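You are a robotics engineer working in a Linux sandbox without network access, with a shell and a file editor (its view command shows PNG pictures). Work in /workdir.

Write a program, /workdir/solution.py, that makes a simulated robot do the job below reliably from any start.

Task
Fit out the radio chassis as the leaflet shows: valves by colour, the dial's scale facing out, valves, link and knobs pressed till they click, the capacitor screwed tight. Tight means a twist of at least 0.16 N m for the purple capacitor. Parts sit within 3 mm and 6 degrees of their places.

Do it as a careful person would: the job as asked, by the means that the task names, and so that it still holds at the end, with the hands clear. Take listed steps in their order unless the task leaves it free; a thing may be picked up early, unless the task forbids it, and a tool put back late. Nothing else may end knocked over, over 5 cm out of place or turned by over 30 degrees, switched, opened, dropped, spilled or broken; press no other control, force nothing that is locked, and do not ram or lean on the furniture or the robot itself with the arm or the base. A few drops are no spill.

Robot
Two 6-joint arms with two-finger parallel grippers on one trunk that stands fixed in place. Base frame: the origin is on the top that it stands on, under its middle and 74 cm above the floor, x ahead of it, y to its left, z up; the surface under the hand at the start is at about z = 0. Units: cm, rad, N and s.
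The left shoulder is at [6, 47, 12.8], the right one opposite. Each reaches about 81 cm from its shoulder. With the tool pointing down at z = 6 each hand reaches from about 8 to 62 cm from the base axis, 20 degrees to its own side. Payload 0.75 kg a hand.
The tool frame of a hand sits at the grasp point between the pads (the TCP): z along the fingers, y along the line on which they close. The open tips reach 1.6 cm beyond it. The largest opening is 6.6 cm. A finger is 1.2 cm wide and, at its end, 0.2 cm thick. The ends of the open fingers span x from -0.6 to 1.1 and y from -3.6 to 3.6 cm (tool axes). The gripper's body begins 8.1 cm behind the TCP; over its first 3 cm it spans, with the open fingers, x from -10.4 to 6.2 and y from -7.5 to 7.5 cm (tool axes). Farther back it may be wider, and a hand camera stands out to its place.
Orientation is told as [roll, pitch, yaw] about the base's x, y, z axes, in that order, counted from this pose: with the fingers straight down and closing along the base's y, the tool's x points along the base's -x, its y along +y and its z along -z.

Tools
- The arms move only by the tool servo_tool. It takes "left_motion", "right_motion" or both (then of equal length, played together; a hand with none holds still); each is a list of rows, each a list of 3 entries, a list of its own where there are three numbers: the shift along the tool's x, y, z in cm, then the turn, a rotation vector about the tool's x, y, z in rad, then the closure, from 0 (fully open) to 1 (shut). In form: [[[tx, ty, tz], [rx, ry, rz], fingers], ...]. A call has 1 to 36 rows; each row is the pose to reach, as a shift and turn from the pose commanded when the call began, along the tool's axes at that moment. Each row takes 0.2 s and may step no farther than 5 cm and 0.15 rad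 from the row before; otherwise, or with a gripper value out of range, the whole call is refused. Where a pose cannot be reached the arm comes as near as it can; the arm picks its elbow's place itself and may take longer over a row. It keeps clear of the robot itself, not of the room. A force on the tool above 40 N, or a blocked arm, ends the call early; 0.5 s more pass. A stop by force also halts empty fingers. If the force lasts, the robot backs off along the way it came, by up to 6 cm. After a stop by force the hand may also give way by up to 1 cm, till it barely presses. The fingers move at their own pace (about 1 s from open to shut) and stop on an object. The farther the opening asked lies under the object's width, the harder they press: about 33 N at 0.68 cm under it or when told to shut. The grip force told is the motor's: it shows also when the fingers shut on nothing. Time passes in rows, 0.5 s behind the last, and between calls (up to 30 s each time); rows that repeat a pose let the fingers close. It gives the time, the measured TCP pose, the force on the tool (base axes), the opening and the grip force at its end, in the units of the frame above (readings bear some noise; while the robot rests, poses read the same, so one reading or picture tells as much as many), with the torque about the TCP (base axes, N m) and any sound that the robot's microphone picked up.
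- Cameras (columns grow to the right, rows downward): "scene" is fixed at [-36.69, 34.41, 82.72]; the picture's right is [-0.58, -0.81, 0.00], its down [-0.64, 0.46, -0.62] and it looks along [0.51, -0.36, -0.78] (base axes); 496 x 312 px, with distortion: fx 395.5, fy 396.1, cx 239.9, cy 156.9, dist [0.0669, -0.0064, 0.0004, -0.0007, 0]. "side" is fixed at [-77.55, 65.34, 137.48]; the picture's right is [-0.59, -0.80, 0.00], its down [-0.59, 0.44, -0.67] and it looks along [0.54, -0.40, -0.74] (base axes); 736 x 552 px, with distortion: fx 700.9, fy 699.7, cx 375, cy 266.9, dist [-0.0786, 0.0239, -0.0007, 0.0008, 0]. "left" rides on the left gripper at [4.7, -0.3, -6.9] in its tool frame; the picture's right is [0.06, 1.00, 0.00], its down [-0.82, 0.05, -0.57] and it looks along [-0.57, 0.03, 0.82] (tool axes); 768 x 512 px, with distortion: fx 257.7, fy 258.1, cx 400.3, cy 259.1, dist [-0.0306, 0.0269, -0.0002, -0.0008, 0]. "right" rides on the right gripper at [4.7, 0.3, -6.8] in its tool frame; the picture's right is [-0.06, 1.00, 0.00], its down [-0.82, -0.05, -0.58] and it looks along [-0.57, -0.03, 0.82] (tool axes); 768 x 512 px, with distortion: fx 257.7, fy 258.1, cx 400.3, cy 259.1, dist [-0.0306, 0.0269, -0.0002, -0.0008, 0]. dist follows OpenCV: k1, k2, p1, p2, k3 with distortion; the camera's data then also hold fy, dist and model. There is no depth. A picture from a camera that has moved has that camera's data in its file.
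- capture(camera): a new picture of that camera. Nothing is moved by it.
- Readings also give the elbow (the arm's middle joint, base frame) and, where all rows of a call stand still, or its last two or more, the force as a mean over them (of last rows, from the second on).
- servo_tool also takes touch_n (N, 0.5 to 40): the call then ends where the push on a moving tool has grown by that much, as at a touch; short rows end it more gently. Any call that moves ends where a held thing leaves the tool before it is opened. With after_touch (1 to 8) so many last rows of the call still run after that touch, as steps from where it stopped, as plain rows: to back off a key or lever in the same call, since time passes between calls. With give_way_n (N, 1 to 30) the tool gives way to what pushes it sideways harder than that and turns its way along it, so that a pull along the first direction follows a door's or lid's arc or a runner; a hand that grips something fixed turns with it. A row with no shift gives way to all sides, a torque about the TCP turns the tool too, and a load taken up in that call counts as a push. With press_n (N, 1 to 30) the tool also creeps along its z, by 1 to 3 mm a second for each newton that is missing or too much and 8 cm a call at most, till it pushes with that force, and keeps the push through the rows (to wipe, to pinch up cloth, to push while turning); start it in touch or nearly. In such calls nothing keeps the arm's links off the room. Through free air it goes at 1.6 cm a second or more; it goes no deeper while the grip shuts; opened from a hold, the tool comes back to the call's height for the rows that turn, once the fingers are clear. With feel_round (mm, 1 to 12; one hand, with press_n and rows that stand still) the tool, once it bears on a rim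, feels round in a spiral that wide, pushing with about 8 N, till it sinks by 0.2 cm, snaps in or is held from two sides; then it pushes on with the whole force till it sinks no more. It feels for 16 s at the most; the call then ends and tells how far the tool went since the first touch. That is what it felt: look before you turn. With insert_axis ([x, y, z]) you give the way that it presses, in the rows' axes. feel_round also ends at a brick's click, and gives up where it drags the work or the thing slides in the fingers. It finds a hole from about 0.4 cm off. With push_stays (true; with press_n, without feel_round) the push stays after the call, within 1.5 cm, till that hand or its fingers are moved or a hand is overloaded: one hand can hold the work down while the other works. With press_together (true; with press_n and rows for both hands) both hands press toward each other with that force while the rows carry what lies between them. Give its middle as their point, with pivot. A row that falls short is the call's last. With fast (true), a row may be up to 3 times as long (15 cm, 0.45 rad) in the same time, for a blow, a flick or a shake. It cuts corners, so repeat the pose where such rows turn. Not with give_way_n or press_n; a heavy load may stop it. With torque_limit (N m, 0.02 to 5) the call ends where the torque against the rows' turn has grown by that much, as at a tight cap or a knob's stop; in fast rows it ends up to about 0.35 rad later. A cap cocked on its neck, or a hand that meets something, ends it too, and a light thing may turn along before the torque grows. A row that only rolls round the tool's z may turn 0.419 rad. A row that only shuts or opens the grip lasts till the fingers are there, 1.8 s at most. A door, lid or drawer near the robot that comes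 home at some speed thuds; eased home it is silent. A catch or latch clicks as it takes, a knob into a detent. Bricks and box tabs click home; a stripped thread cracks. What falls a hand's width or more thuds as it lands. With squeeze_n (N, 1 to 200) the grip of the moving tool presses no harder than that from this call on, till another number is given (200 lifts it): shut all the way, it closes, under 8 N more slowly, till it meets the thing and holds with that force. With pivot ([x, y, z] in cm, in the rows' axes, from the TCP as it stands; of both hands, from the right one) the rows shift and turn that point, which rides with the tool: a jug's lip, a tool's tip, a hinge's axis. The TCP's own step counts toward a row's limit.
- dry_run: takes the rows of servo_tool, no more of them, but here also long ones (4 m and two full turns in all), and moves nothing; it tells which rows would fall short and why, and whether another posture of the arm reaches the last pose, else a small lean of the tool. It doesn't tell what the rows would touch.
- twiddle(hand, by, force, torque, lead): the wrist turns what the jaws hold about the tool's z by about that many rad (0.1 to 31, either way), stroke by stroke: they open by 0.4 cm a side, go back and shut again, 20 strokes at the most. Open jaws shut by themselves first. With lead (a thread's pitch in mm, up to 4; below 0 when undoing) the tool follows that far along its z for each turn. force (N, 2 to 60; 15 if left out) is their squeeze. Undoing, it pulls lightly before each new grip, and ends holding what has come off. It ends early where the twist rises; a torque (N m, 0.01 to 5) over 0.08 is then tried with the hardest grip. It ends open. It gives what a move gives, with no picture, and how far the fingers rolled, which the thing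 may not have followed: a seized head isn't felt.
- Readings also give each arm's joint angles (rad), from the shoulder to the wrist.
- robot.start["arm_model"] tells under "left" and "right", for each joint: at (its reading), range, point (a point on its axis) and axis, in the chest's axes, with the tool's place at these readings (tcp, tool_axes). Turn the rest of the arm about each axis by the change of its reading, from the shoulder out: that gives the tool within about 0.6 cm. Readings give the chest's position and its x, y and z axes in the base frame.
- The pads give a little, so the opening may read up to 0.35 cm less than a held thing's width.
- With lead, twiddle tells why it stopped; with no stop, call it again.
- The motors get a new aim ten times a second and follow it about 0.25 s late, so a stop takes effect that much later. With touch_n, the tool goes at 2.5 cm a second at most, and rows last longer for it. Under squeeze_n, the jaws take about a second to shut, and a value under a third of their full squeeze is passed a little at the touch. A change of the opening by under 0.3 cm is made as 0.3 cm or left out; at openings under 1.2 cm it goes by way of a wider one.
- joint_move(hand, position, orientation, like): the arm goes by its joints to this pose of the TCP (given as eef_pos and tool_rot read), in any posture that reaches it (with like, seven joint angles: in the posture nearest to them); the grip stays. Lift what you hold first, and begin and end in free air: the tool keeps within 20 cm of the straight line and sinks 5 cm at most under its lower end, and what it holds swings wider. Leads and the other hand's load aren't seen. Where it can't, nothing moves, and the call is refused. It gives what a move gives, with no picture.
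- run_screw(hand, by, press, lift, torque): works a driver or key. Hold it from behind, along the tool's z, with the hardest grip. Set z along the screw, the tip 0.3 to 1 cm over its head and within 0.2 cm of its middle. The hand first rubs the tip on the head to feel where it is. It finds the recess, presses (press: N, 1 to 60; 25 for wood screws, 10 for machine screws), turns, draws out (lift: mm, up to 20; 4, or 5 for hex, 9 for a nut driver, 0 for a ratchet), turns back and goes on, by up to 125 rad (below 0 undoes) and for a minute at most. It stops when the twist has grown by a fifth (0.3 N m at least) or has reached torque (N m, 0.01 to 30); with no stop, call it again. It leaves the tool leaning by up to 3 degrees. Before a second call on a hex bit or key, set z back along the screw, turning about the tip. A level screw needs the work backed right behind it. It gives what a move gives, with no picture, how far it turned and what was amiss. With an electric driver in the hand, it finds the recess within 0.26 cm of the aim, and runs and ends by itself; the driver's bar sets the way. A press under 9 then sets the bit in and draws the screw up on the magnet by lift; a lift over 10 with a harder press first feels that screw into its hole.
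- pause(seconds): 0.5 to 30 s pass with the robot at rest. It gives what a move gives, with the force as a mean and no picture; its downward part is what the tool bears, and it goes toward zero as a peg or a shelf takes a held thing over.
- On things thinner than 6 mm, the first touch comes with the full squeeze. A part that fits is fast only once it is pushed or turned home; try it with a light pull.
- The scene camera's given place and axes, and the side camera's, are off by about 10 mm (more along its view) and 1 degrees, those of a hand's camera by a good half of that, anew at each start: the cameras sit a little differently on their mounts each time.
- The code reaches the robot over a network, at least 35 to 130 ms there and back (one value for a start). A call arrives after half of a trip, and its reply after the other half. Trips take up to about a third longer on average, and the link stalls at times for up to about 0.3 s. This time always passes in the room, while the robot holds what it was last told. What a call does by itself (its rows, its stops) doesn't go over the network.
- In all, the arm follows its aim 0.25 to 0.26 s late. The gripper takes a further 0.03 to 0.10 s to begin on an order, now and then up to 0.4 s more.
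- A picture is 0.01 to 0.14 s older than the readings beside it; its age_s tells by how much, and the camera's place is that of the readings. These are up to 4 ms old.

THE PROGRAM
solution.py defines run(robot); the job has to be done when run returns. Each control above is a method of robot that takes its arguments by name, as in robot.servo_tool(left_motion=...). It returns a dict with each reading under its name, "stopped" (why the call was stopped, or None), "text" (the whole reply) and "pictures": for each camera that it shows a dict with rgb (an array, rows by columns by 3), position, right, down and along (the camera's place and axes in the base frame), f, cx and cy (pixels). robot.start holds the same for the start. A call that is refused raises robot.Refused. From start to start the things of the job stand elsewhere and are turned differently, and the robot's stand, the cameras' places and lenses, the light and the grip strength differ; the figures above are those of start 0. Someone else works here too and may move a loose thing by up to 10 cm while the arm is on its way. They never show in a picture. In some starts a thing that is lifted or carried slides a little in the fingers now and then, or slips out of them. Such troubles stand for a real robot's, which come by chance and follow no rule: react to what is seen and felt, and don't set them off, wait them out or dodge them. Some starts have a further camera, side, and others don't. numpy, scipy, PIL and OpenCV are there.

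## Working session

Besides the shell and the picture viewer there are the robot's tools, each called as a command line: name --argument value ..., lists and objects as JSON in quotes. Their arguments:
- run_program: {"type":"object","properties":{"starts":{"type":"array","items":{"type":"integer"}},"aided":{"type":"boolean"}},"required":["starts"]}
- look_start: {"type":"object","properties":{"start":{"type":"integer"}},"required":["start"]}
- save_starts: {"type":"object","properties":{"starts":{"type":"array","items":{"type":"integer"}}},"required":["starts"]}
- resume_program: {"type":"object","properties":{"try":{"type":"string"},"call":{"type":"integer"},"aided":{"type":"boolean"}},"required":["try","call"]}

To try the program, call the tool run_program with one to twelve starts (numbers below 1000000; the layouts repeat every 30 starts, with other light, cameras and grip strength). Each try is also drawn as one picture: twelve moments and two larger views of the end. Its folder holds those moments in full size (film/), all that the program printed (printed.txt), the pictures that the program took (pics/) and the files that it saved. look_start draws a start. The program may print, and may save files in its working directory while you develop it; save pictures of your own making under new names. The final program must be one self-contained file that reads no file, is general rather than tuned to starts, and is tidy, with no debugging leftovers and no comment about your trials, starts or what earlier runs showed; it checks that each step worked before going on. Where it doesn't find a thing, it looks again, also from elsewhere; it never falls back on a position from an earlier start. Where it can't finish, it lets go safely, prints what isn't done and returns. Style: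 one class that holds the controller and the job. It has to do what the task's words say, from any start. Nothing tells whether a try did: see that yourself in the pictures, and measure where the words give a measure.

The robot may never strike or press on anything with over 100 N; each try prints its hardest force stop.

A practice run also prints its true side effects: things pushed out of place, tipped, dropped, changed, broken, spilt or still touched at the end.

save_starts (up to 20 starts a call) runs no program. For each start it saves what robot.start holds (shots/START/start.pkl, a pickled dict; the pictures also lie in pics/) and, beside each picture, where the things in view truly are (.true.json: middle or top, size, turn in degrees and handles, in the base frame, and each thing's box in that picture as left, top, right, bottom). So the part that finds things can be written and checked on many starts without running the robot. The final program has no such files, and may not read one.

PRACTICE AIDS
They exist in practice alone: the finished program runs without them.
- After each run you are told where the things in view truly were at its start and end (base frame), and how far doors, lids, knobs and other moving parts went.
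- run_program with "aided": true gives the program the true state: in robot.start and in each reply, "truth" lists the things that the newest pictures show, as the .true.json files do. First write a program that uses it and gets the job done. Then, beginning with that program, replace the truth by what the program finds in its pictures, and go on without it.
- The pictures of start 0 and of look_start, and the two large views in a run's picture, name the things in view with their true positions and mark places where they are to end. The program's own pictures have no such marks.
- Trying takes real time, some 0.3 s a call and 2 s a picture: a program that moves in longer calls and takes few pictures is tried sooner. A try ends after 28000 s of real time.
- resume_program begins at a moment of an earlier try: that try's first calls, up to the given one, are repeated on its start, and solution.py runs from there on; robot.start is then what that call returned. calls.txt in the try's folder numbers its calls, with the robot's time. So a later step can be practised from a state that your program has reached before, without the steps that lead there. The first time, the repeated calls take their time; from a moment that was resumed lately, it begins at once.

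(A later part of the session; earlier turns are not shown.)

```bash
cd /workdir/dev; cat src/5arm.py src/6plan.py
```

```text
class RadioFitter:
    def __init__(self, robot):
        self.robot = robot
        self.state = robot.start
        self.base = frame((-20, 0, 0))      # the robot's base; set when the chassis is found
        self.arms = {hand: self.new_arm(hand) for hand in ("right", "left")}
        self.parts = []                     # each with name, pose and fitted
        self.fixtures = {}                  # solids that were found by looking
        self.clicked = False

    # ---- the arms' model

    def new_arm(self, hand):
        start = self.robot.start
        model, chest = start["arm_model"][hand], np.array(start["chest position"])
        axes = np.array(model["axis"])[JOINTS]
        left, _, right = np.linalg.svd(np.array(model["tool_axes"]).T)
        arm = SimpleNamespace(hand=hand, side=1 if hand == "left" else -1, at=np.array(model["at"])[JOINTS],
                              axes=axes / np.linalg.norm(axes, axis=1, keepdims=True),
                              points=np.array(model["point"])[JOINTS] + chest,
                              limits=np.array(model["range"])[JOINTS],
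                              tcp=frame(np.array(model["tcp"]) + chest, left @ right),
                              errors=np.zeros(12), camera_shift=np.zeros(6), sightings=[], setbacks=[],
                              local=np.eye(4), lead=np.zeros(6), closure=0.0, post=None,
                              part=None, held=None, taken=None, jolted=False)
        arm.mount = inverse(self.read_pose(arm)) @ develop(start["pictures"][hand]).told
        return arm

    def other(self, arm):
        return self.arms["left" if arm.hand == "right" else "right"]

    def read_pose(self, arm):
        axes = Rotation.from_euler("xyz", self.state[arm.hand + "_tool_rot"]).as_matrix() @ DOWN
        return frame(self.state[arm.hand + "_eef_pos"], axes)

    def joints(self, arm):
        """Joint angles that give the pose as read, which is told more finely than they are."""
        return self.solve(arm, self.read_pose(arm), np.array(self.state[arm.hand + "_joint angles"])[JOINTS])

    def forward(self, arm, angles):
        """The tool's pose in the base frame, its Jacobian, and the joints' places."""
        pose, axes, points = np.eye(4), [], []
        for axis, point, angle in zip(arm.axes, arm.points, angles - arm.at):
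            axes.append(pose[:3, :3] @ axis)
            points.append(apply(pose, point))
            turn = spin(axis * angle)
            pose = pose @ frame(point - turn @ point, turn)
        pose, axes, points = pose @ arm.tcp, np.array(axes), np.array(points)
        return pose, np.r_[np.cross(axes, pose[:3, 3] - points).T, axes.T], points

    def solve(self, arm, goal, angles):
        """Joint angles for a pose in the base frame, or None."""
        for _ in range(25):
            pose, jacobian, _ = self.forward(arm, angles)
            miss = np.r_[goal[:3, 3] - pose[:3, 3], cv2.Rodrigues(goal[:3, :3] @ pose[:3, :3].T)[0].ravel()]
            change = np.linalg.lstsq(jacobian, miss, rcond=1e-5)[0]
            angles = angles + change / max(1, abs(change).max() / 0.5)
            if abs(change).max() < 2e-4:
                return angles
        return None

    def bend(self, arm, angles, errors):
        """How far the true joints lie from their readings: a fixed offset and a sag under gravity."""
        _, jacobian, points = self.forward(arm, angles)
        lever = np.cross(points[5] - points, -UP) * jacobian[3:].T / 30
        return errors[:6] + lever.sum(1) * np.array([0, errors[6], errors[7], 0, errors[8], 0])

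    def true_pose(self, arm, angles, errors=None):
        errors = arm.errors if errors is None else errors
        bent = self.forward(arm, angles + self.bend(arm, angles, errors))[0]
        return arm.local @ shifted(self.base @ bent, errors[9:])

    def where(self, arm):
        return self.true_pose(arm, self.joints(arm))

    def shoulder(self, arm):
        return apply(self.base, arm.points[1]) + arm.errors[9:]

    def angles_for(self, arm, goal, near=None):
        """The joint readings at which the tool truly is at goal, or None if it is out of reach."""
        goal = inverse(self.base) @ shifted(inverse(arm.local) @ goal, -arm.errors[9:])
        if near is None:
            out = goal[:2, 3] - arm.points[0][:2]
            swing = np.arctan2(out[1], out[0]) * arm.axes[0][2]
            roll = swing - heading(goal) * arm.axes[0][2]
            near = np.array([swing, 0.2, 1.4, 0, 1.5, (roll + np.pi) % (2 * np.pi) - np.pi])
        angles = self.solve(arm, goal, near)
        if angles is None:
            return None
        angles = angles - self.bend(arm, angles, arm.errors)
        return angles if ((angles > arm.limits[:, 0] + 0.03) & (angles < arm.limits[:, 1] - 0.03)).all() else None

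    # ---- moving

    def call(self, name, **arguments):
        reply = getattr(self.robot, name)(**arguments)
        if "left_eef_pos" in reply:
            self.state = reply
        for sound in re.findall("snap|pop", str(reply.get("heard"))):
            self.clicked = sound == "snap"
        return reply

    def gap(self, arm):
        return self.state[arm.hand + "_finger_gap"]

    def slack(self, arm, angles):
        """How far a joint's command must lead it to overcome friction, and to bear the arm's weight."""
        points = self.forward(arm, angles)[2]
        out = np.linalg.norm((points[5] - points[1])[:2]) - 30
        return (np.array([2.5, 9.3 + 0.28 * out, 8.7, 3.5, 3.5, 3.0]) * 1e-3,
                np.array([0, -9 - 0.55 * out, -7, 0, -1.5, 0]) * 1e-3)

    def command(self, arm, aims, **options):
        """Sends the joints' aims, row by row, as poses of the tool."""
        before = self.joints(arm)
        origin = previous = self.forward(arm, before + arm.lead + self.slack(arm, before)[1])[0]
        rows = []
        for aim in aims:
            pose = self.forward(arm, aim + self.slack(arm, aim)[1])[0]
            way = six(inverse(previous) @ pose)
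            parts = int(max(np.linalg.norm(way[:3]) / 4.3, np.linalg.norm(way[3:]) / 0.145)) + 1
            rows += [previous @ step(way * (k + 1) / parts) for k in range(parts)]
            previous = pose
        while rows:
            count = next((k for k, pose in enumerate(rows[:36])
                          if np.linalg.norm(six(inverse(origin) @ pose)[3:]) > 2.8), 36)
            batch, rows = rows[:count], rows[count:]
            motion = [[way[:3].tolist(), way[3:].tolist(), arm.closure]
                      for way in (six(inverse(origin) @ pose) for pose in batch)]
            reply = self.call("servo_tool", **{arm.hand + "_motion": motion}, **options)
            origin = batch[-1]
            if reply["stopped"]:
                arm.lead = -self.slack(arm, self.joints(arm))[1]
                return reply
        arm.lead = aims[-1] - self.joints(arm)
        return reply

    def play(self, arm, path, free=True, **options):
        """Follows joint angles, leading each joint that has to move by its friction."""
        last = self.joints(arm)
        sense, aims = np.clip(arm.lead / self.slack(arm, last)[0], -1, 1), []
        for angles in path:
            moving = abs(angles - last) > 8e-4
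            sense, last = np.where(moving, np.sign(angles - last), sense), np.where(moving, angles, last)
            band = self.slack(arm, last)[0]
            aims.append(last + sense * band)
        reply = self.command(arm, aims, **options)
        if free:
            arm.lead = np.clip(arm.lead, -band, band)
        return reply

    def push(self, arm, pose, force, at):
        """Presses down on a point with the tool at pose, by winding up the soft joints."""
        angles = self.angles_for(arm, pose, self.joints(arm))
        load = self.load(arm, angles, -force * UP, at)
        aim = angles + load + np.clip(load / 0.003, -1, 1) * self.slack(arm, angles)[0]
        return self.command(arm, [(self.joints(arm) + arm.lead + aim) / 2, aim])

    def rest(self, arm):
        """Takes the load off the joints without moving the tool."""
        angles = self.joints(arm)
        return self.command(arm, [angles + arm.lead / 2, angles + 0.4 * np.clip(arm.lead, -0.01, 0.01)])

    def load(self, arm, angles, force, at):
        """How far the joints must be led for the tool to exert a force at a point."""
        pose, jacobian, _ = self.forward(arm, angles)
        lever = at - self.true_pose(arm, angles)[:3, 3]
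        return np.r_[force, np.cross(lever, force)] @ jacobian / STIFFNESS

    def straight(self, arm, start, goal, angles, stride):
        way = np.r_[goal[:3, 3] - start[:3, 3], six(goal @ inverse(start))[3:]]
        count = int(max(np.linalg.norm(way[:3]) / stride, np.linalg.norm(way[3:]) / 0.1)) + 1
        path = []
        for share in np.arange(1, count + 1) / count:
            pose = frame(start[:3, 3] + share * way[:3], spin(share * way[3:]) @ start[:3, :3])
            angles = self.angles_for(arm, pose, angles)
            if angles is None:
                raise Trouble("the way is out of reach")
            path.append(angles)
        return path

    def move(self, arm, *goals, stride=1.5, **options):
        """Goes through the goals on straight lines."""
        start, path = self.where(arm), [self.joints(arm)]
        for goal in goals:
            path += self.straight(arm, start, goal, path[-1], stride)
            start = goal
        return self.play(arm, path[1:], **options)

    def settle(self, arm, goal, within=0.07, tries=4):
        for _ in range(tries):
            miss = six(inverse(goal) @ self.where(arm))
            if np.linalg.norm(miss[:2]) < within and abs(miss[2]) < 2 * within and abs(miss[3:]).max() < within / 6:
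                return
            self.move(arm, goal)

    def grip(self, arm, gap, **options):
        arm.closure = float(np.clip(1 - gap / OPEN, 0, 1))
        aim = self.joints(arm) + arm.lead
        stopped = self.call("servo_tool", **{arm.hand + "_motion": [[[0, 0, 0], [0, 0, 0], arm.closure]] * 2},
                            **options)["stopped"]
        arm.lead = -self.slack(arm, aim)[1] if stopped else aim - self.joints(arm)

    # ---- planning

    def solids(self, without=None):
        """All that a hand must keep clear of."""
        x, y = self.base[:2, 3]
        own = [post(x, y, 10.6, 6.5), post(x, y, 7.6, 13), Solid(frame((x, y, 10), spin((0, -0.35, 0))), (5, 5, 50), 2.5)]
        for arm in self.arms.values():
            own += [post(*self.shoulder(arm)[:2], 20, 2), post(*self.shoulder(arm)[:2], 13, 16)]
        return [Solid(upright(0, 0, -9), (300, 300, 9)), *chassis_solids(), *own, *self.fixtures.values(),
                *(part_solid(part.name, part.pose) for part in self.parts if part is not without)]

    def headroom(self, arm, pose):
        """How far the tool can rise before the arm is stretched out; negative if it is out of reach."""
        out = apply(pose, WRIST) - self.shoulder(arm)
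        return np.sqrt(max(REACH ** 2 - out[0] ** 2 - out[1] ** 2, 0)) - out[2]

    def route(self, arm, start, goal, angles, body, solids):
        """Joint angles for a way up, across and down that is as low as the things around allow, or None."""
        shoulder = self.shoulder(arm)
        first, last = attitude(start, shoulder), attitude(goal, shoulder)
        count = int(max(np.linalg.norm((last - first)[:3]) / 2.5, abs(last - first)[3:].max() / 0.11)) + 2
        stages = np.linspace(first, last, count)
        out = stages[:, :2] - shoulder[:2]
        radius = np.linalg.norm(out, axis=1, keepdims=True)
        stages[:, :2] = shoulder[:2] + out * np.maximum(1, min(radius[0], radius[-1]) / radius)
        level = [from_attitude(stage, shoulder) for stage in stages]
        room = np.array([self.headroom(arm, pose) for pose in level])
        points, best = np.array([apply(pose, body) for pose in level]), (0.4, None)
        for height in np.arange(stages[:, 2].min(), 32, 1.5):
            rises = np.maximum(np.minimum(height - stages[:, 2], room), 0)
            clear = distances(points + rises[:, None, None] * UP, solids).min()
            if clear > best[0] + 0.05:
                best = (clear, rises)
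            if clear > 1.6:
                break
        if best[1] is None:
            return None
        poses = [shifted(pose, rise * UP) for pose, rise in zip(level, best[1])]
        poses, path = [start, poses[0], *poses, poses[-1], goal], [angles]
        try:
            for here, there in zip(poses, poses[1:]):
                path += self.straight(arm, here, there, path[-1], 3)
        except Trouble:
            return None
        return path[1:]

    def passes(self, arm, path):
        """Asks the robot whether it can follow a path without meeting itself."""
        origin = inverse(self.read_pose(arm))
        ways = [six(origin @ self.forward(arm, angles)[0]) for angles in path[::-1][::len(path) // 30 + 1][::-1]]
        motion = [[way[:3].tolist(), way[3:].tolist(), arm.closure] for way in ways]
        return "every row is in reach" in self.call("dry_run", **{arm.hand + "_motion": motion})

    def body(self, arm):
        points = hand_points(self.gap(arm))
        return points if arm.part is None else np.vstack([points, apply(arm.held, part_points(arm.part.name))])

    def travel(self, arm, goal):
        """Takes the hand, with what it holds, over everything to goal."""
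        arm.local, arm.post = np.eye(4), None
        path = self.route(arm, self.where(arm), goal, self.joints(arm), self.body(arm), self.solids(arm.part))
        if path is None:
            raise Trouble("there is no free way")
        stopped = self.play(arm, path)["stopped"]
        if stopped or np.linalg.norm((self.where(arm) - goal)[:3, 3]) > 1.5:
            raise Trouble(stopped or "the arm did not get there")

    def park(self, arm):
        if arm.post == "watching" and self.other(arm).part is None:
            self.park(self.other(arm))
        if arm.post != "parked":
            self.travel(arm, self.base @ tool((24, arm.side * 44, 24)))
            arm.post = "parked"

    def watch(self, arm):
        """Has a free hand face the dial's place, since the hand that holds the dial sees it only edgewise."""
        with contextlib.suppress(Trouble):
            self.grip(arm, OPEN)
            self.travel(arm, tool((-22, SLOT[1] + 9 * arm.side, 11), -0.5 * arm.side, 0.55))
            arm.post = "watching"

    def grasps(self, part, final):
        """The tool's poses in a part's axes at which it can be held, each with its cost."""
        name, kind = part.name, KINDS[part.name]
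        if name == "capacitor" and final:
            yield 0, tool((0, 0, kind.hold + PAD[2]))
            return
        for lean, yaw in itertools.product(STEEP if lying(part.pose) else kind.leans,
                                           (np.pi / 2, -np.pi / 2) if name == "dial" else (0,)):
            cost = abs(lean) * (6 if lean < 0 and name != "knob" else 1.5) + 4 * lean ** 2 + 3 * (yaw < 0)
            yield 4 + 3 * final if lying(part.pose) else cost, tool((0, -np.sign(yaw), kind.hold), yaw, lean) @ inverse(frame(PAD))

    def stations(self, arm, name, pose, grasp, rise, solids, seated):
        """The ways round in which a hand can come down on a part at pose, each with its cost."""
        kind, found = KINDS[name], []
        turned = [pose @ upright(0, 0, 0, 2 * np.pi * k / kind.turns) for k in range(kind.turns)]
        turned = [each for each in turned if self.headroom(arm, each @ grasp) > rise
                  and abs((each @ grasp)[2, 1]) < 0.13 and (each @ grasp)[2, 2] < -0.4]
        if not turned:
            return []
        body = hand_points(kind.width + PLAY)
        swept = np.vstack([apply(grasp, body) + lift * UP for lift in np.arange(0, rise, 2.5)])
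        for each, clear in zip(turned, distances(np.array([apply(each, swept) for each in turned]), solids)):
            angles = self.angles_for(arm, each @ grasp) if clear.min() > 0.25 else None
            if angles is not None and abs(angles[5]) < 2.85:
                stretch = np.linalg.norm(apply(each @ grasp, WRIST) + rise * UP - self.shoulder(arm))
                cost = (3 * np.maximum(1.5 - clear[1:], 0) ** 2).sum() + (max(stretch - 53, 0) / 4) ** 2
                cost += 0.5 * abs(angles[3]) + 0.1 * abs(angles[5]) + 20 * max(0.6 - angles[4], 0) * (grasp[2, 2] > -0.72)
                for setback in arm.setbacks:
                    cost += 3 * np.exp(-((six(inverse(setback) @ each @ grasp) / np.repeat((8, 0.4), 3)) ** 2).sum())
                if seated:
                    cost += 2 * max(1 - self.marks_in_view(arm, shifted(each @ grasp, (kind.hover - kind.seat) * UP), kind.gap) / 90, 0)
                found.append(SimpleNamespace(cost=cost, pose=each, angles=angles, failures=0))
        return found

    def plans(self, part, seat, final=True):
        """The ways for one hand to bring a part to a seat, cheapest first."""
        kind, others, plans = KINDS[part.name], self.solids(part), []
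        lift, hover = max(kind.height - kind.hold + 3, 5), kind.hover if final else seat[2, 3] + 2.8
        for arm, (cost, grasp) in itertools.product(self.arms.values(), self.grasps(part, final)):
            if plans and cost > min(plan.cost for plan in plans) + 3:
                continue
            picks = self.stations(arm, part.name, part.pose, grasp, lift, others, False)
            places = picks and self.stations(arm, part.name, seat, grasp, max(hover - seat[2, 3], lift), others, True)
            plans += [SimpleNamespace(cost=cost + pick.cost + place.cost, arm=arm, part=part, grasp=grasp, lift=lift,
                                      pick=pick, place=place, hover=hover, final=final)
                      for pick, place in itertools.product(picks, places)]
        return sorted(plans, key=lambda plan: plan.cost)

    def feasible(self, plan, margin):
        """Tries a plan's whole way in thought, a margin beyond the part, and marks the end of it that fails."""
        arm, part, grasp, seat = plan.arm, plan.part, plan.grasp, plan.place.pose
        if plan.pick.failures > 2 or plan.place.failures > 2:
            return False
        self.park(self.other(arm))
        above = shifted(plan.pick.pose @ grasp, plan.lift * UP)
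        hand = hand_points(KINDS[part.name].width + PLAY)
        there = self.route(arm, self.where(arm), above, self.joints(arm), hand, self.solids())
        inward = (self.shoulder(arm) - above[:3, 3]) * (1, 1, 0)
        beyond = self.angles_for(arm, shifted(plan.pick.pose @ grasp, margin * (0.5 * inward / np.linalg.norm(inward) - UP)))
        if there is None or beyond is None or not self.passes(arm, there + [beyond]):
            plan.pick.failures += 3
            return False
        laden = np.vstack([hand, apply(inverse(grasp), part_points(part.name))])
        over = shifted(seat @ grasp, (plan.hover - seat[2, 3]) * UP)
        back = self.route(arm, above, over, there[-1], laden, self.solids(part))
        plan.pick.failures += 1
        plan.place.failures += 1
        return back is not None and self.passes(arm, there + back + [plan.place.angles])

    def spots(self, part, laid):
        """Free places where a part can be stood for a new grip or, if it lies, be laid another way round."""
        table = grid((-6, 2, 10), np.sign(part.pose[1, 3]) * np.array([22, 29, 36])) if lying(part.pose) else []
        if laid:
            spots = [on_its_side(part.name, x, y, yaw) for x, y in table for yaw in np.arange(6) * np.pi / 3]
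        else:
            spots = ([upright(x, y, DECK) for x, y in FREE_SPOTS if part.name in ("can", "capacitor")]
                     + [upright(x, y, 0) for x, y in table])
        points, others = part_points(part.name), self.solids(part)
        return [spot for spot in spots if distances(apply(spot, points)[None] + UP, others).min() > 0.5]

    def detours(self, part, seat, laid):
        """Plans that bring a part to a spot, each with the cost of going on from there."""
        was, plans = part.pose, []
        for spot in self.spots(part, laid):
            part.pose = spot
            onward = self.plans(part, seat)
            if not onward and lying(was):
                onward = self.plans(part, upright(*spot[:2, 3], 0) if laid else spot, False)
            part.pose = was
            for plan in onward and self.plans(part, spot, False):
                plan.cost += onward[0].cost + (1.5 if onward[0].final else 6)
                plans.append(plan)
        return plans

    def options(self, parts, seat):
        """Plans from best to worst: straight to the seat or, if that is awkward, to a spot for a new grip."""
        plans = sorted((plan for part in parts for plan in self.plans(part, seat)), key=lambda plan: plan.cost)
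        yield from (plan for plan in plans if plan.cost <= 3)
        plans = [plan for plan in plans if plan.cost > 3]
        for laid in (False, True):
            plans += [plan for part in parts for plan in self.detours(part, seat, laid)]
            yield from sorted(plans, key=lambda plan: plan.cost)
            plans = []

    def choose(self, name, seat):
        """The best plan that works for a loose part of a kind."""
        parts = [part for part in self.parts if part.name == name and not part.fitted]
        for margin in (1.2, 0):
            for plan in self.options(parts, seat):
                if self.feasible(plan, margin):
                    plan.pick, plan.seat = plan.pick.pose, plan.place.pose
                    return plan
        for part in parts:
            self.lose(part)
        raise Lost(f"no hand can bring the {name} to its place" if parts else f"no {name} is in sight")
```

```bash
cd /workdir/dev; cat src/7see.py src/8find.py
```

```text
    # ---- seeing

    def snap(self, arm):
        """A picture from the hand's camera, with that camera's pose as the arm's model gives it."""
        picture = develop(self.call("capture", camera=arm.hand)["pictures"][arm.hand])
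        near = self.joints(arm)
        picture.angles = self.solve(arm, picture.told @ inverse(arm.mount), near)
        picture.arm, picture.gap = arm, self.gap(arm)
        picture.whole = picture.clear
        self.aim(picture)
        arm.picture = picture
        return picture

    def camera(self, arm):
        return arm.mount @ step(arm.camera_shift)

    def finger_mask(self, picture, gap):
        """Which pixels of a hand's picture the fingers leave free."""
        free = picture.whole.copy()
        for side in (1, -1):
            corners = np.vstack([FINGER, [[-3.5, 12, -7.5], [2.6, 12, -5.5]]]) + (0, gap / 2, 0)
            outline = pixels(picture, apply(inverse(self.camera(picture.arm)), corners * (1, side, 1))).astype(np.int32)
            cv2.fillPoly(free, [outline], 0)
            cv2.polylines(free, [outline], True, 0, 5)
        return free

    def aim(self, picture):
        picture.pose = self.true_pose(picture.arm, picture.angles) @ self.camera(picture.arm)
        picture.clear = self.finger_mask(picture, picture.gap)

    def marks_in_view(self, arm, pose, gap):
        """How many points of the chassis's outline the camera would see with the tool at pose."""
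        camera = pose @ self.camera(arm)
        at = pixels(arm.picture, apply(inverse(camera), chassis_outline(camera[:3, 3])[:, :3]))
        return int(sample(self.finger_mask(arm.picture, gap), at).sum())

    def sight_chassis(self, picture, slack=1.0):
        """Corrects the picture's pose by the chassis's rings, and keeps it for the arm's calibration."""
        guess = picture.pose
        pivot = picture.pose @ inverse(self.camera(picture.arm))
        fit = fit_outline(picture, chassis_outline, lambda v: inverse(pivot @ step(v) @ inverse(pivot) @ guess),
                          slack * np.array([0.15, 0.15, 0.15, 0.006, 0.006, 0.006]),
                          (6, 4, 3, 2, 2) if slack < 2 else (14, 10, 6, 4, 3, 2, 2))
        if fit.hits < 25 or fit.share < 0.2:
            return False
        picture.pose = pivot @ step(fit.values) @ inverse(pivot) @ guess
        wobble = np.diag(np.array([0.05, 0.05, 0.05, 0.002, 0.002, 0.002]) ** 2)
        doubt = np.linalg.inv(fit.information + np.diag([1, 1, 1, 400, 400, 400]) * 0.1) + wobble
        picture.arm.sightings.append((picture.angles, picture.pose, np.linalg.cholesky(np.linalg.inv(doubt)).T))
        picture.fit = fit
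        return True

    def calibrate(self, arm, rounds=3):
        """Fits the arm's errors to all its sightings of the chassis."""
        back = inverse(self.camera(arm))
        spread = np.array([0.02, 0.012, 0.012, 0.04, 0.03, 0.07, 0.004, 0.004, 0.004, 0.6, 0.6, 0.15])

        def misses(errors):
            return np.array([weight @ six(inverse(pose @ back) @ self.true_pose(arm, angles, errors))
                             for angles, pose, weight in arm.sightings])

        miss = misses(arm.errors)
        slopes = np.stack([misses(arm.errors + 0.01 * e) - miss for e in np.diag(spread)], -1) * 100
        for _ in range(rounds):
            change = np.zeros(12)
            for _ in range(8):
                trust = (1 + ((miss + slopes @ change) ** 2).sum(1) / 30) ** -0.5
                rows, wanted = (slopes * trust[:, None, None]).reshape(-1, 12), (miss * trust[:, None]).ravel()
                change = -np.linalg.solve(rows.T @ rows + np.eye(12), rows.T @ wanted + arm.errors / spread)
            arm.errors = arm.errors + change * spread
            miss = misses(arm.errors)
        return np.linalg.norm(miss, axis=1)

    def calibrate_camera(self, arm, pictures):
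        """Finds the camera's true place on the hand from the outline of the open fingers."""
        mean = SimpleNamespace(**vars(pictures[0]))
        mean.rgb, mean.clear = np.mean([picture.rgb for picture in pictures], 0), mean.whole
        rows = finger_outline(mean.gap)
        shifts = grid(np.arange(-1.6, 1.7, 0.1), np.arange(-1.6, 1.7, 0.1), np.arange(-2.4, 2.5, 0.15))
        points = apply(inverse(arm.mount), rows[:, :3])
        inward = np.cross(rows[:, 3:6] @ arm.mount[:3, :3], points)
        inward *= 0.1 / np.linalg.norm(inward, axis=1, keepdims=True)
        logs = np.log(mean.rgb @ LUMA + 8).astype(np.float32)
        inside, outside = (sample(logs, pixels(mean, points + k * inward - shifts[:, None])) for k in (1, -1))
        first = np.r_[shifts[np.minimum(outside - inside, 0.8).sum(1).argmax()], 0, 0, 0]
        fit = fit_outline(mean, lambda eye: rows, lambda v: inverse(arm.mount @ step(first + v)),
                          [0.5, 0.5, 0.5, 0.005, 0.005, 0.005])
        if fit.share < 0.5:
            raise Trouble("the fingers are not seen")
        arm.camera_shift = first + fit.values

    def find_chassis(self, picture):
        """Searches the picture for the row of coloured rings; gives how the chassis lies from its guess."""
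        rows = np.vstack([circle((*place, DECK), 2.35, 10, RING_STEPS[name]) for name, place in SOCKETS.items()])
        inward = 0.45 * np.cross(UP, rows[:, 3:6])
        logs, places = np.log(picture.rgb + 8), grid(np.arange(-12, 12, 0.5), np.arange(-18, 18, 0.5), [0])
        best = (0, None)
        for yaw, rise in itertools.product(np.arange(-0.24, 0.25, 0.04), (-1, 0, 1)):
            turned = upright(0, 0, rise, yaw)
            inner, outer = (pixels(picture, apply(inverse(picture.pose), apply(turned, rows[:, :3] + k * inward)
                                                  + places[:, None])) for k in (1, -1))
            miss = np.linalg.norm(sample(logs, inner) - sample(logs, outer) - rows[:, 6:9], axis=2)
            match = np.clip(0.7 - miss / np.linalg.norm(rows[:, 6:9], axis=1), 0, 1) * sample(picture.clear, inner)
            score = np.sqrt(match.reshape(len(places), len(SOCKETS), -1).mean(2)).mean(1)
            if score.max() > best[0]:
                best = (score.max(), shifted(turned, places[score.argmax()]))
        return best[1] if best[0] > 0.3 else None

    def learn_arm(self, arm, first):
        """Looks at the chassis from several sides, to learn where it stands and how the arm errs."""
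        self.park(self.other(arm))
        side, pictures = arm.side, [develop(self.robot.start["pictures"][arm.hand])]
        pictures[0].whole, pictures[0].gap = pictures[0].clear, self.robot.start[arm.hand + "_finger_gap"]
        for x, y in ((18, 12), (24, 20), (14, 4), (26, 6)):
            self.travel(arm, self.base @ tool((x, side * y, 23), 0, -0.25))
            pictures.append(self.snap(arm))
            found = self.find_chassis(pictures[-1])
            if found is not None:
                break
        else:
            raise Trouble("the chassis is not found")
        if first:
            self.base = inverse(frame(found[:3, 3] * (1, 1, 0))) @ self.base
            found = frame(found[:3, 3] * UP, found[:3, :3])
            self.aim(pictures[-1])
        pictures[-1].pose = inverse(found) @ pictures[-1].pose
        self.sight_chassis(pictures[-1], 10)
        self.calibrate_camera(arm, pictures)
        self.calibrate(arm)
        middle = self.base[1, 3]
        for x, y, z, yaw, lean in ((-3, 16, 17, -0.7, -0.1), (2, 5, 16, 0.6, -0.2), (-2, 3, 14, 0, 0.1),
                                   (3, 12, 22, -1.2, -0.1), (-1, 22, 19, -0.3, -0.35)):
            self.travel(arm, tool((x, side * y + middle * (0.6 if side * middle > 0 else 0), z), side * yaw, lean))
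            pictures.append(self.snap(arm))
            if self.sight_chassis(pictures[-1], 5):
                self.calibrate(arm)
        self.calibrate_camera(arm, pictures)
        if len(arm.sightings) < 3:
            raise Trouble("the chassis is seen too seldom to calibrate the arm")
        self.calibrate(arm)
        return pictures[1:]

    def refer(self, picture):
        """Lets the arm go by the chassis as this picture shows it, until it next travels."""
        guess = picture.pose
        picture.clear = picture.clear.copy()
        for part in self.parts:
            pose = next((self.where(arm) @ arm.held for arm in self.arms.values() if arm.part is part), part.pose)
            corners = apply(inverse(guess) @ pose, part_points(part.name) * (1.15, 1.15, 1))
            if corners[:, 2].min() > 0.5:
                cv2.fillConvexPoly(picture.clear, cv2.convexHull(pixels(picture, corners).astype(np.int32)), 0)
        seen = self.sight_chassis(picture, 1.9)
        picture.arm.local = picture.pose @ inverse(guess) @ picture.arm.local
        picture.clear = self.finger_mask(picture, picture.gap)
        return seen

    def survey(self, arm, round_=0):
        """Pictures of an arm's side of the table; each round looks from elsewhere."""
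        self.park(self.other(arm))
        pictures = []
        for x, y in ((27, 30), (22, 41), (15, 27), (6, 25)):
            yaw, higher = arm.side * (0, -0.6, 0.5)[round_ % 3], 2 * (round_ % 3)
            with contextlib.suppress(Trouble):
                self.travel(arm, self.base @ tool((x + higher, arm.side * (y - higher), 22 + higher), yaw, -0.2))
                pictures.append(self.snap(arm))
        return pictures

    def area(self, xs, ys):
        return np.array([xs, ys]) + self.base[:2, 3:]

    def missing(self, name):
        return sum(step_name == name for step_name, _ in STEPS) - sum(part.name == name for part in self.parts)

    def vacant(self, name, pose):
        """Whether a part could be at pose, given all that is known to be elsewhere."""
        middle = apply(pose, KINDS[name].height / 2 * UP)
        return distances(middle[None, None], self.solids()[1:]).min() > 0.4 * KINDS[name].width

    def candidates(self, pictures, name, rests, key, least):
        """Yields the poses, each with its merit, at which the pictures show a part in one of its rests."""
        for score, pose in search(pictures, name, rests, key, 0.33, self.area((-8, 45), (-56, 56))):
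            views = [picture for picture in pictures if in_view(picture, name, pose) > 0.7]
            if score > 0.12 and views and self.vacant(name, pose):
                pose, rating = max((relocate(picture, name, pose, 1.2) for picture in views), key=lambda each: each[1])
                merit = min(score, 0.55) + rating
                if rating > 0.24 and merit > least:
                    yield merit, shifted(pose, (rests[0] - pose)[2, 3] * UP)

    def seek(self, pictures, name, fallen):
        """Adds the missing parts of a kind that the pictures show; with fallen, also those that lie on their side."""
        paint, height, foot = SIGNS[name]
        yaws = {"can": np.arange(6) * np.pi / 12, "dial": np.arange(96) * np.pi / 48}.get(name, [0])
        found = list(self.candidates(pictures, name, [upright(0, 0, foot, yaw) for yaw in yaws], (paint, height), 0.5))
        if fallen and name in FALLEN:
            paint, least = FALLEN[name]
            rests = [on_its_side(name, 0, 0, yaw) for yaw in np.arange(48) * np.pi / 24]
            found += self.candidates(pictures, name, rests, (paint, 0.9 * KINDS[name].width), least)
        for _, pose in sorted(found, key=lambda each: -each[0]):
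            if self.missing(name) and self.vacant(name, pose):
                self.parts.append(SimpleNamespace(name=name, pose=pose, fitted=False))
                if lying(pose):
                    self.examine(self.parts[-1])

    def examine(self, part):
        """Looks at a lying part from both ends, to tell its top from its foot."""
        middle, axis = apply(part.pose, KINDS[part.name].height / 2 * UP), part.pose[:3, 2]
        poses, ratings = [part.pose, upright(*middle, np.pi) @ shifted(part.pose, -middle)], np.zeros(2)
        arm = self.arms["left" if middle[1] > self.base[1, 3] else "right"]
        self.park(self.other(arm))
        for out in (axis, -axis):
            goals = (tool((*(middle + away * out)[:2], height), np.arctan2(-out[1], -out[0]))
                     for away, height in ((13, 13), (9, 9), (11, 16)))
            for goal in goals:
                with contextlib.suppress(Trouble):
                    if distances(apply(goal, self.body(arm))[None], self.solids()).min() > 1:
                        self.travel(arm, goal)
                        picture = self.snap(arm)
                        ratings += [relocate(picture, part.name, pose, 1.2)[1] for pose in poses]
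                        break
        part.pose = poses[ratings.argmax()]

    def seek_leaflet(self, pictures):
        rests = [upright(0, 0, 0, yaw) for yaw in np.arange(-0.5, 0.51, 0.04)]
        score, pose = next(search(pictures, "leaflet", rests, ("paper", 6), 1, self.area((28, 48), (-30, 30))))
        if score > 0.4:
            self.fixtures["leaflet"] = Solid(pose @ LEANING @ frame((0.5, 0, 0)), (1, 42, 30))

    def take_stock(self, pictures, fallen=False):
        if "leaflet" not in self.fixtures:
            self.seek_leaflet(pictures)
        for name in SIGNS:
            if self.missing(name):
                self.seek(pictures, name, fallen)
        for part in self.parts:
            if part.name == "dial":
                self.fixtures.setdefault("dial block", Solid(shifted(part.pose, -part.pose[2, 3] * UP), (4.5, 14.5, 2)))
        plugs = [part.pose[:2, 3] for part in self.parts if part.name in SOCKETS]
        if len(plugs) == len(SOCKETS):
            middle, size, degrees = cv2.minAreaRect(np.float32(plugs))
            self.fixtures.setdefault("valve block", Solid(upright(*middle, 0, np.radians(degrees)), (*np.add(size, 6), 1.4)))

    def get_ready(self):
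        """Calibrates both arms and finds all parts, looking again while some are missing."""
        pictures = []
        for hand in ("right", "left"):
            self.learn_arm(self.arms[hand], hand == "right")
            pictures += self.survey(self.arms[hand])
        self.take_stock(pictures)
        for round_ in (1, 2):
            if any(map(self.missing, SIGNS)) or "leaflet" not in self.fixtures:
                self.take_stock([picture for arm in self.arms.values() for picture in self.survey(arm, round_)])

    def look_around(self, name, plan, round_):
        """Looks for a part that is missing, first on the side where it was last."""
        arms = sorted(self.arms.values(), key=lambda arm: plan is None or arm is not plan.arm)
        for arm in arms:
            if self.missing(name):
                self.take_stock(self.survey(arm, round_), fallen=True)

    def lose(self, part):
        self.parts = [other for other in self.parts if other is not part]
        return Lost(f"the {part.name} is not where it was")

    def sight_held(self, picture):
        """Notes how the held part has moved in the fingers, and whether it is still there."""
        arm, here = picture.arm, self.where(picture.arm)
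        name, kind, pose = arm.part.name, KINDS[arm.part.name], here @ arm.held
        if self.gap(arm) < 0.6 * kind.gap:
            raise Lost(f"the {name} has slipped out")
        pivot = frame(apply(here, PAD), spin((0, 0, heading(here))))
        if name == "dial":
            arm.held = inverse(here) @ self.sight_dial(picture, pose, pivot)
            return
        shifts = grid(np.arange(-0.16, 0.17, 0.08), [0], np.arange(-2, 0.21, 0.06) + (here @ arm.taken - pose)[2, 3])
        spread = [0.1, 0.07, 0.1, 0.008, 0.015, 0.01 if kind.turns <= 4 else 1e-5]
        found, rating = locate(picture, name, pose, pivot, spread, shifts, margin=0.08)
        if rating < (SEEN if arm.jolted else 0.15):
            tilted = locate(picture, name, pose, pivot, spread, shifts, grid([0], np.arange(-0.4, 0.41, 0.08), [0]))
            found, rating = tilted if tilted[1] > rating + 0.1 else (found, rating)
        if rating > FAINT:
            arm.held = inverse(here) @ found

    def sight_dial(self, picture, pose, pivot):
        """The held dial's pose: within its plane as the watching hand sees it, and across as its own hand does."""
        watcher = self.other(picture.arm)
        if watcher.post == "watching":
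            view = self.snap(watcher)
            self.refer(view)
            found, rating = locate(view, "dial", pose, pivot, [0.2, 1e-3, 0.2, 1e-5, 0.03, 1e-5],
                                   grid(np.arange(-1.2, 1.3, 0.15), [0], np.arange(-1.95, 0.8, 0.15)),
                                   grid([0], np.arange(-12, 13) * 0.03, [0]), 0.03)
            pose = found if rating > FAINT else pose
        found, rating = locate(picture, "dial", pose, pivot, [1e-3, 0.1, 1e-3, 0.006, 1e-5, 0.02],
                               grid([0], np.arange(-0.2, 0.21, 0.02), [0]), grid([0], [0], np.arange(-3, 4) * 0.01), 0.03)
        return found if rating > FAINT else pose

    def is_home(self, arm, part):
        """Looks at a part that was let go. Where it plainly sits too high or askew, notes that."""
        picture, seat = self.snap(arm), part.pose
        self.refer(picture)
        shifts = grid(np.arange(-0.4, 0.41, 0.1), np.arange(-0.4, 0.41, 0.1), np.arange(-0.2, 3, 0.15))
        spread = [0.1, 0.1, 0.1, 1e-5, 1e-5, 0.05 if KINDS[part.name].turns <= 4 else 1e-5]
        pose, rating = locate(picture, part.name, seat, seat, spread, shifts, margin=0.1)
        if rating < 0.12 and not self.clicked:
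            raise self.lose(part)
        points = part_points(part.name)
        if rating < SEEN or abs(apply(pose, points) - apply(seat, points)).max() < 0.5:
            return True
        part.pose = pose
        return False
```

```bash
cd /workdir/dev; cat src/9job.py
```

```text
    # ---- handling parts

    def checked(self, reply):
        if reply["stopped"]:
            raise Trouble(reply["stopped"])

    def take(self, plan):
        """Looks at the part from close by, comes down round it, looks again, grips it and lifts it."""
        arm, part, kind = plan.arm, plan.part, KINDS[plan.part.name]
        self.grip(arm, kind.width + PLAY)
        self.travel(arm, shifted(plan.pick @ plan.grasp, plan.lift * UP))
        for _ in range(4):
            pose, rating = relocate(self.snap(arm), part.name, plan.pick, 1.2)
            miss = np.linalg.norm((pose - plan.pick)[:2, 3])
            if rating < (SEEN if miss > 0.6 else FAINT):
                raise self.lose(part)
            part.pose = plan.pick = pose
            if miss < 0.4:
                break
            self.checked(self.move(arm, shifted(pose @ plan.grasp, plan.lift * UP)))
        goal = plan.pick @ plan.grasp
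        self.checked(self.move(arm, shifted(goal, plan.lift * UP), shifted(goal, 0.2 * UP), stride=1, touch_n=22))
        self.settle(arm, goal, 0.1)
        if np.linalg.norm((self.where(arm) - goal)[:3, 3]) > 0.6:
            raise Trouble(f"the hand does not get down to the {part.name}")
        pose, rating = relocate(self.snap(arm), part.name, plan.pick, 0.45)
        if rating > FAINT:
            part.pose = plan.pick = pose
        self.settle(arm, plan.pick @ plan.grasp, 0.1)
        held = inverse(self.where(arm)) @ plan.pick
        self.grip(arm, 0, squeeze_n=200)
        if abs(self.gap(arm) - kind.gap) > (0.2 if part.name == "dial" else 0.5):
            raise self.lose(part)
        held[1, 3] = 0
        arm.part, arm.held, arm.taken, arm.jolted = part, held, held, False
        self.checked(self.move(arm, shifted(self.where(arm), 2 * UP), stride=0.5))
        self.checked(self.move(arm, shifted(plan.pick @ plan.grasp, plan.lift * UP)))
        self.sight_held(self.snap(arm))

    def carrying(self, arm, foot, height):
        """The tool's pose that has the held part upright over foot, at a height."""
        return shifted(foot, (height - foot[2, 3]) * UP) @ inverse(arm.held)

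    def align(self, arm, foot, height):
        """Brings the held part over foot, going by what the camera shows of the part and the chassis."""
        for look in range(4):
            picture = self.snap(arm)
            self.refer(picture)
            self.sight_held(picture)
            miss = np.linalg.norm((self.where(arm) @ arm.held - foot)[:2, 3])
            self.settle(arm, self.carrying(arm, foot, height), 0.05)
            if look and miss < 0.15:
                return

    def foot_height(self, arm):
        return (self.where(arm) @ arm.held)[2, 3]

    def sink(self, arm, foot, height):
        """Lowers the held part in short steps. Tells whether it got down without being caught."""
        start = self.foot_height(arm)
        for level in np.linspace(start, height, int(abs(start - height) / 1.1) + 2)[1:]:
            self.checked(self.move(arm, self.carrying(arm, foot, level), stride=0.3, free=False))
            if self.foot_height(arm) > level + 0.35:
                return False
        return True

    def press(self, arm, foot, force):
        pose = self.carrying(arm, foot, self.foot_height(arm))
        return self.push(arm, pose, force, (pose @ arm.held)[:3, 3])

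    def seat(self, arm, foot, plan, firmly):
        """Lowers the held part onto foot and presses it home, but not hard while it seems to stand on a rim."""
        spring, self.clicked = KINDS[plan.part.name].spring, False
        self.align(arm, foot, plan.hover)
        if not plan.final:
            self.sink(arm, foot, foot[2, 3] - 0.6)
            self.press(arm, foot, 3)
            return self.foot_height(arm) < foot[2, 3] + 0.9
        if not self.sink(arm, foot, spring or foot[2, 3] + 0.2):
            return False
        for force in (8, 13, 17, 21, 25, 29) if spring else ():
            above = self.foot_height(arm) - foot[2, 3]
            amiss = force > 13 and (above < -0.3 or above > 0.68 and not firmly)
            if self.clicked or amiss or self.press(arm, foot, force)["stopped"]:
                break
        self.press(arm, foot, 4)
        return self.clicked if spring else self.foot_height(arm) < foot[2, 3] + 0.45

    def slot_in(self, arm, foot, plan):
        """Lets the dial's near end into its post first and draws it up to that post's back, then levels it."""
        near = np.sign(self.shoulder(arm)[1] - foot[1, 3])
        loose, snug, level = (foot @ frame((0, near * shift, 0), spin((-tilt * near, 0, 0)))
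                              for shift, tilt in ((-0.35, 0.16), (0.25, 0.16), (0.27, 0)))

        def corners_under(height):
            self.sight_held(self.snap(arm))
            return apply(self.where(arm) @ arm.held, [(0, -6, 0), (0, 6, 0)])[:, 2].max() < height

        self.align(arm, loose, plan.hover)
        if not self.sink(arm, loose, 6.9):
            return False
        self.settle(arm, self.carrying(arm, snug, 6.9), 0.1, 2)
        self.checked(self.move(arm, self.carrying(arm, level, 5.8), stride=0.2, free=False))
        if not corners_under(6.7):
            return False
        self.checked(self.move(arm, self.carrying(arm, foot, 5.3), self.carrying(arm, foot, 4.4), stride=0.2, free=False))
        for force in (8, 4):
            self.press(arm, foot, force)
        return corners_under(5.2)

    def roll(self, arm, angles, end, force=0, **options):
        """Turns the wrist alone, with the other joints at angles and pressing down with force."""
        turns = np.linspace(self.joints(arm)[5], end, int(abs(end - self.joints(arm)[5]) / 0.14) + 2)[1:]
        if not force:
            return self.play(arm, [np.r_[angles[:5], turn] for turn in turns])
        load = self.load(arm, angles, -force * UP, np.array([*STUD, DECK]))
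        aim = angles + load + np.clip(load / 0.003, -1, 1) * self.slack(arm, angles)[0]
        return self.command(arm, [np.r_[aim[:5], turn] for turn in turns], **options)

    def screw(self, arm):
        """Runs the capacitor down with a light grip, then tightens it in small steps with the hardest."""
        kind, here = KINDS["capacitor"], self.where(arm)
        angles = self.angles_for(arm, tool((*STUD, here[2, 3]), heading(here)), self.joints(arm))
        clockwise = -np.sign(self.forward(arm, angles)[1][5, 5])

        def regrip(turn, squeeze):
            self.rest(arm)
            self.grip(arm, kind.width + PLAY)
            self.roll(arm, angles, turn)
            self.settle(arm, self.true_pose(arm, np.r_[angles[:5], turn]))
            self.grip(arm, 0, squeeze_n=squeeze)
            if abs(self.gap(arm) - kind.gap) > 0.4:
                raise Lost("the capacitor is not in the fingers")

        for _ in range(9):
            if self.roll(arm, angles, 2.8 * clockwise, 4, torque_limit=0.1)["stopped"]:
                regrip(-0.5 * clockwise, 200)
                twists = []
                while len(twists) < 16 and max(twists, default=0) < 0.36:
                    reply = self.command(arm, [self.joints(arm) + arm.lead + (0, 0, 0, 0, 0, 0.03 * clockwise)])
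                    twists.append(reply[arm.hand + "_moment"][2])
                if max(twists) >= 0.36 or np.mean(twists[-4:]) > 0.24:
                    self.rest(arm)
                    return
            regrip(-2.8 * clockwise, 10)
        raise Trouble("the capacitor does not tighten")

    def release(self, arm, foot):
        """Opens the fingers and rises clear of the part, which stays at foot."""
        part, kind = arm.part, KINDS[arm.part.name]
        self.grip(arm, kind.width + PLAY)
        part.pose, arm.part = foot, None
        self.rise(arm, kind.height - kind.hold + 3)

    def rise(self, arm, by):
        here = self.where(arm)
        self.move(arm, shifted(here, min(by, self.headroom(arm, here) + 1) * UP), stride=1)

    def put(self, plan):
        """Brings the held part to its seat, feeling round for the way in if it is caught."""
        arm, part, watcher = plan.arm, plan.part, self.other(plan.arm)
        if part.name == "dial":
            self.watch(watcher)
        self.travel(arm, self.carrying(arm, plan.seat, plan.hover + 0.6))
        for attempt, shift in enumerate([0, 0, *(0.25 * np.exp(2.4j * np.arange(5)))]):
            foot = shifted(plan.seat, (shift.real, shift.imag, 0))
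            if self.slot_in(arm, foot, plan) if part.name == "dial" else self.seat(arm, foot, plan, attempt % 3 == 1):
                break
            arm.jolted = attempt > 0
            self.checked(self.move(arm, shifted(self.where(arm), (plan.hover - self.foot_height(arm)) * UP), stride=0.5))
        else:
            raise Trouble(f"the {part.name} does not go in")
        rest = plan.seat
        if part.name == "capacitor" and plan.final:
            self.screw(arm)
            rest = shifted(rest, -0.4 * UP)
        self.release(arm, rest)
        part.fitted = (plan.final and self.is_home(watcher if watcher.post == "watching" else arm, part)
                       and (self.clicked or not KINDS[part.name].spring))

    def let_go(self, plan):
        """Frees a hand after trouble: what it still holds is set down where it came from, or else right below."""
        arm, kind = plan.arm, KINDS[plan.part.name]
        if arm.part is not None and self.gap(arm) > 0.6 * kind.gap and arm.closure == 1:
            with contextlib.suppress(Trouble):
                self.travel(arm, self.carrying(arm, plan.pick, plan.pick[2, 3] + plan.lift))
                self.sight_held(self.snap(arm))
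                self.settle(arm, self.carrying(arm, plan.pick, plan.pick[2, 3] + 2.5))
            here = self.where(arm)
            self.move(arm, shifted(here, (plan.pick[2, 3] - self.foot_height(arm)) * UP), stride=0.4, touch_n=14)
            self.release(arm, self.where(arm) @ arm.held)
        else:
            if arm.part is not None:
                self.lose(arm.part)
            arm.part = None
            self.grip(arm, kind.width + PLAY)
            self.rise(arm, 5)

    # ---- the job

    def fit(self, name, place):
        """Puts a part of a kind into its place, trying again after trouble."""
        reason = None
        for attempt in range(10):
            plan = None
            try:
                plan = self.choose(name, upright(*place, KINDS[name].seat))
                self.take(plan)
                self.put(plan)
                if plan.part.fitted:
                    return
                if plan.final:
                    raise Trouble(f"the {name} is not home")
            except Trouble as trouble:
                reason = trouble
                if plan is not None:
                    plan.arm.setbacks.append(self.where(plan.arm))
                    self.let_go(plan)
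                self.look_around(name, plan, attempt)
        raise reason or Trouble(f"the {name} does not get to its place")

    def work(self):
        steps = list(STEPS)
        try:
            self.get_ready()
            while steps:
                self.fit(*steps[0])
                del steps[0]
        except (Trouble, self.robot.Refused) as trouble:
            print(f"Stopped: {trouble}. Not fitted: {', '.join(name for name, _ in steps)}.")
        else:
            print("The chassis is fitted out.")
        for arm in self.arms.values():
            with contextlib.suppress(Trouble, self.robot.Refused):
                self.park(arm)


def run(robot):
    RadioFitter(robot).work()
```

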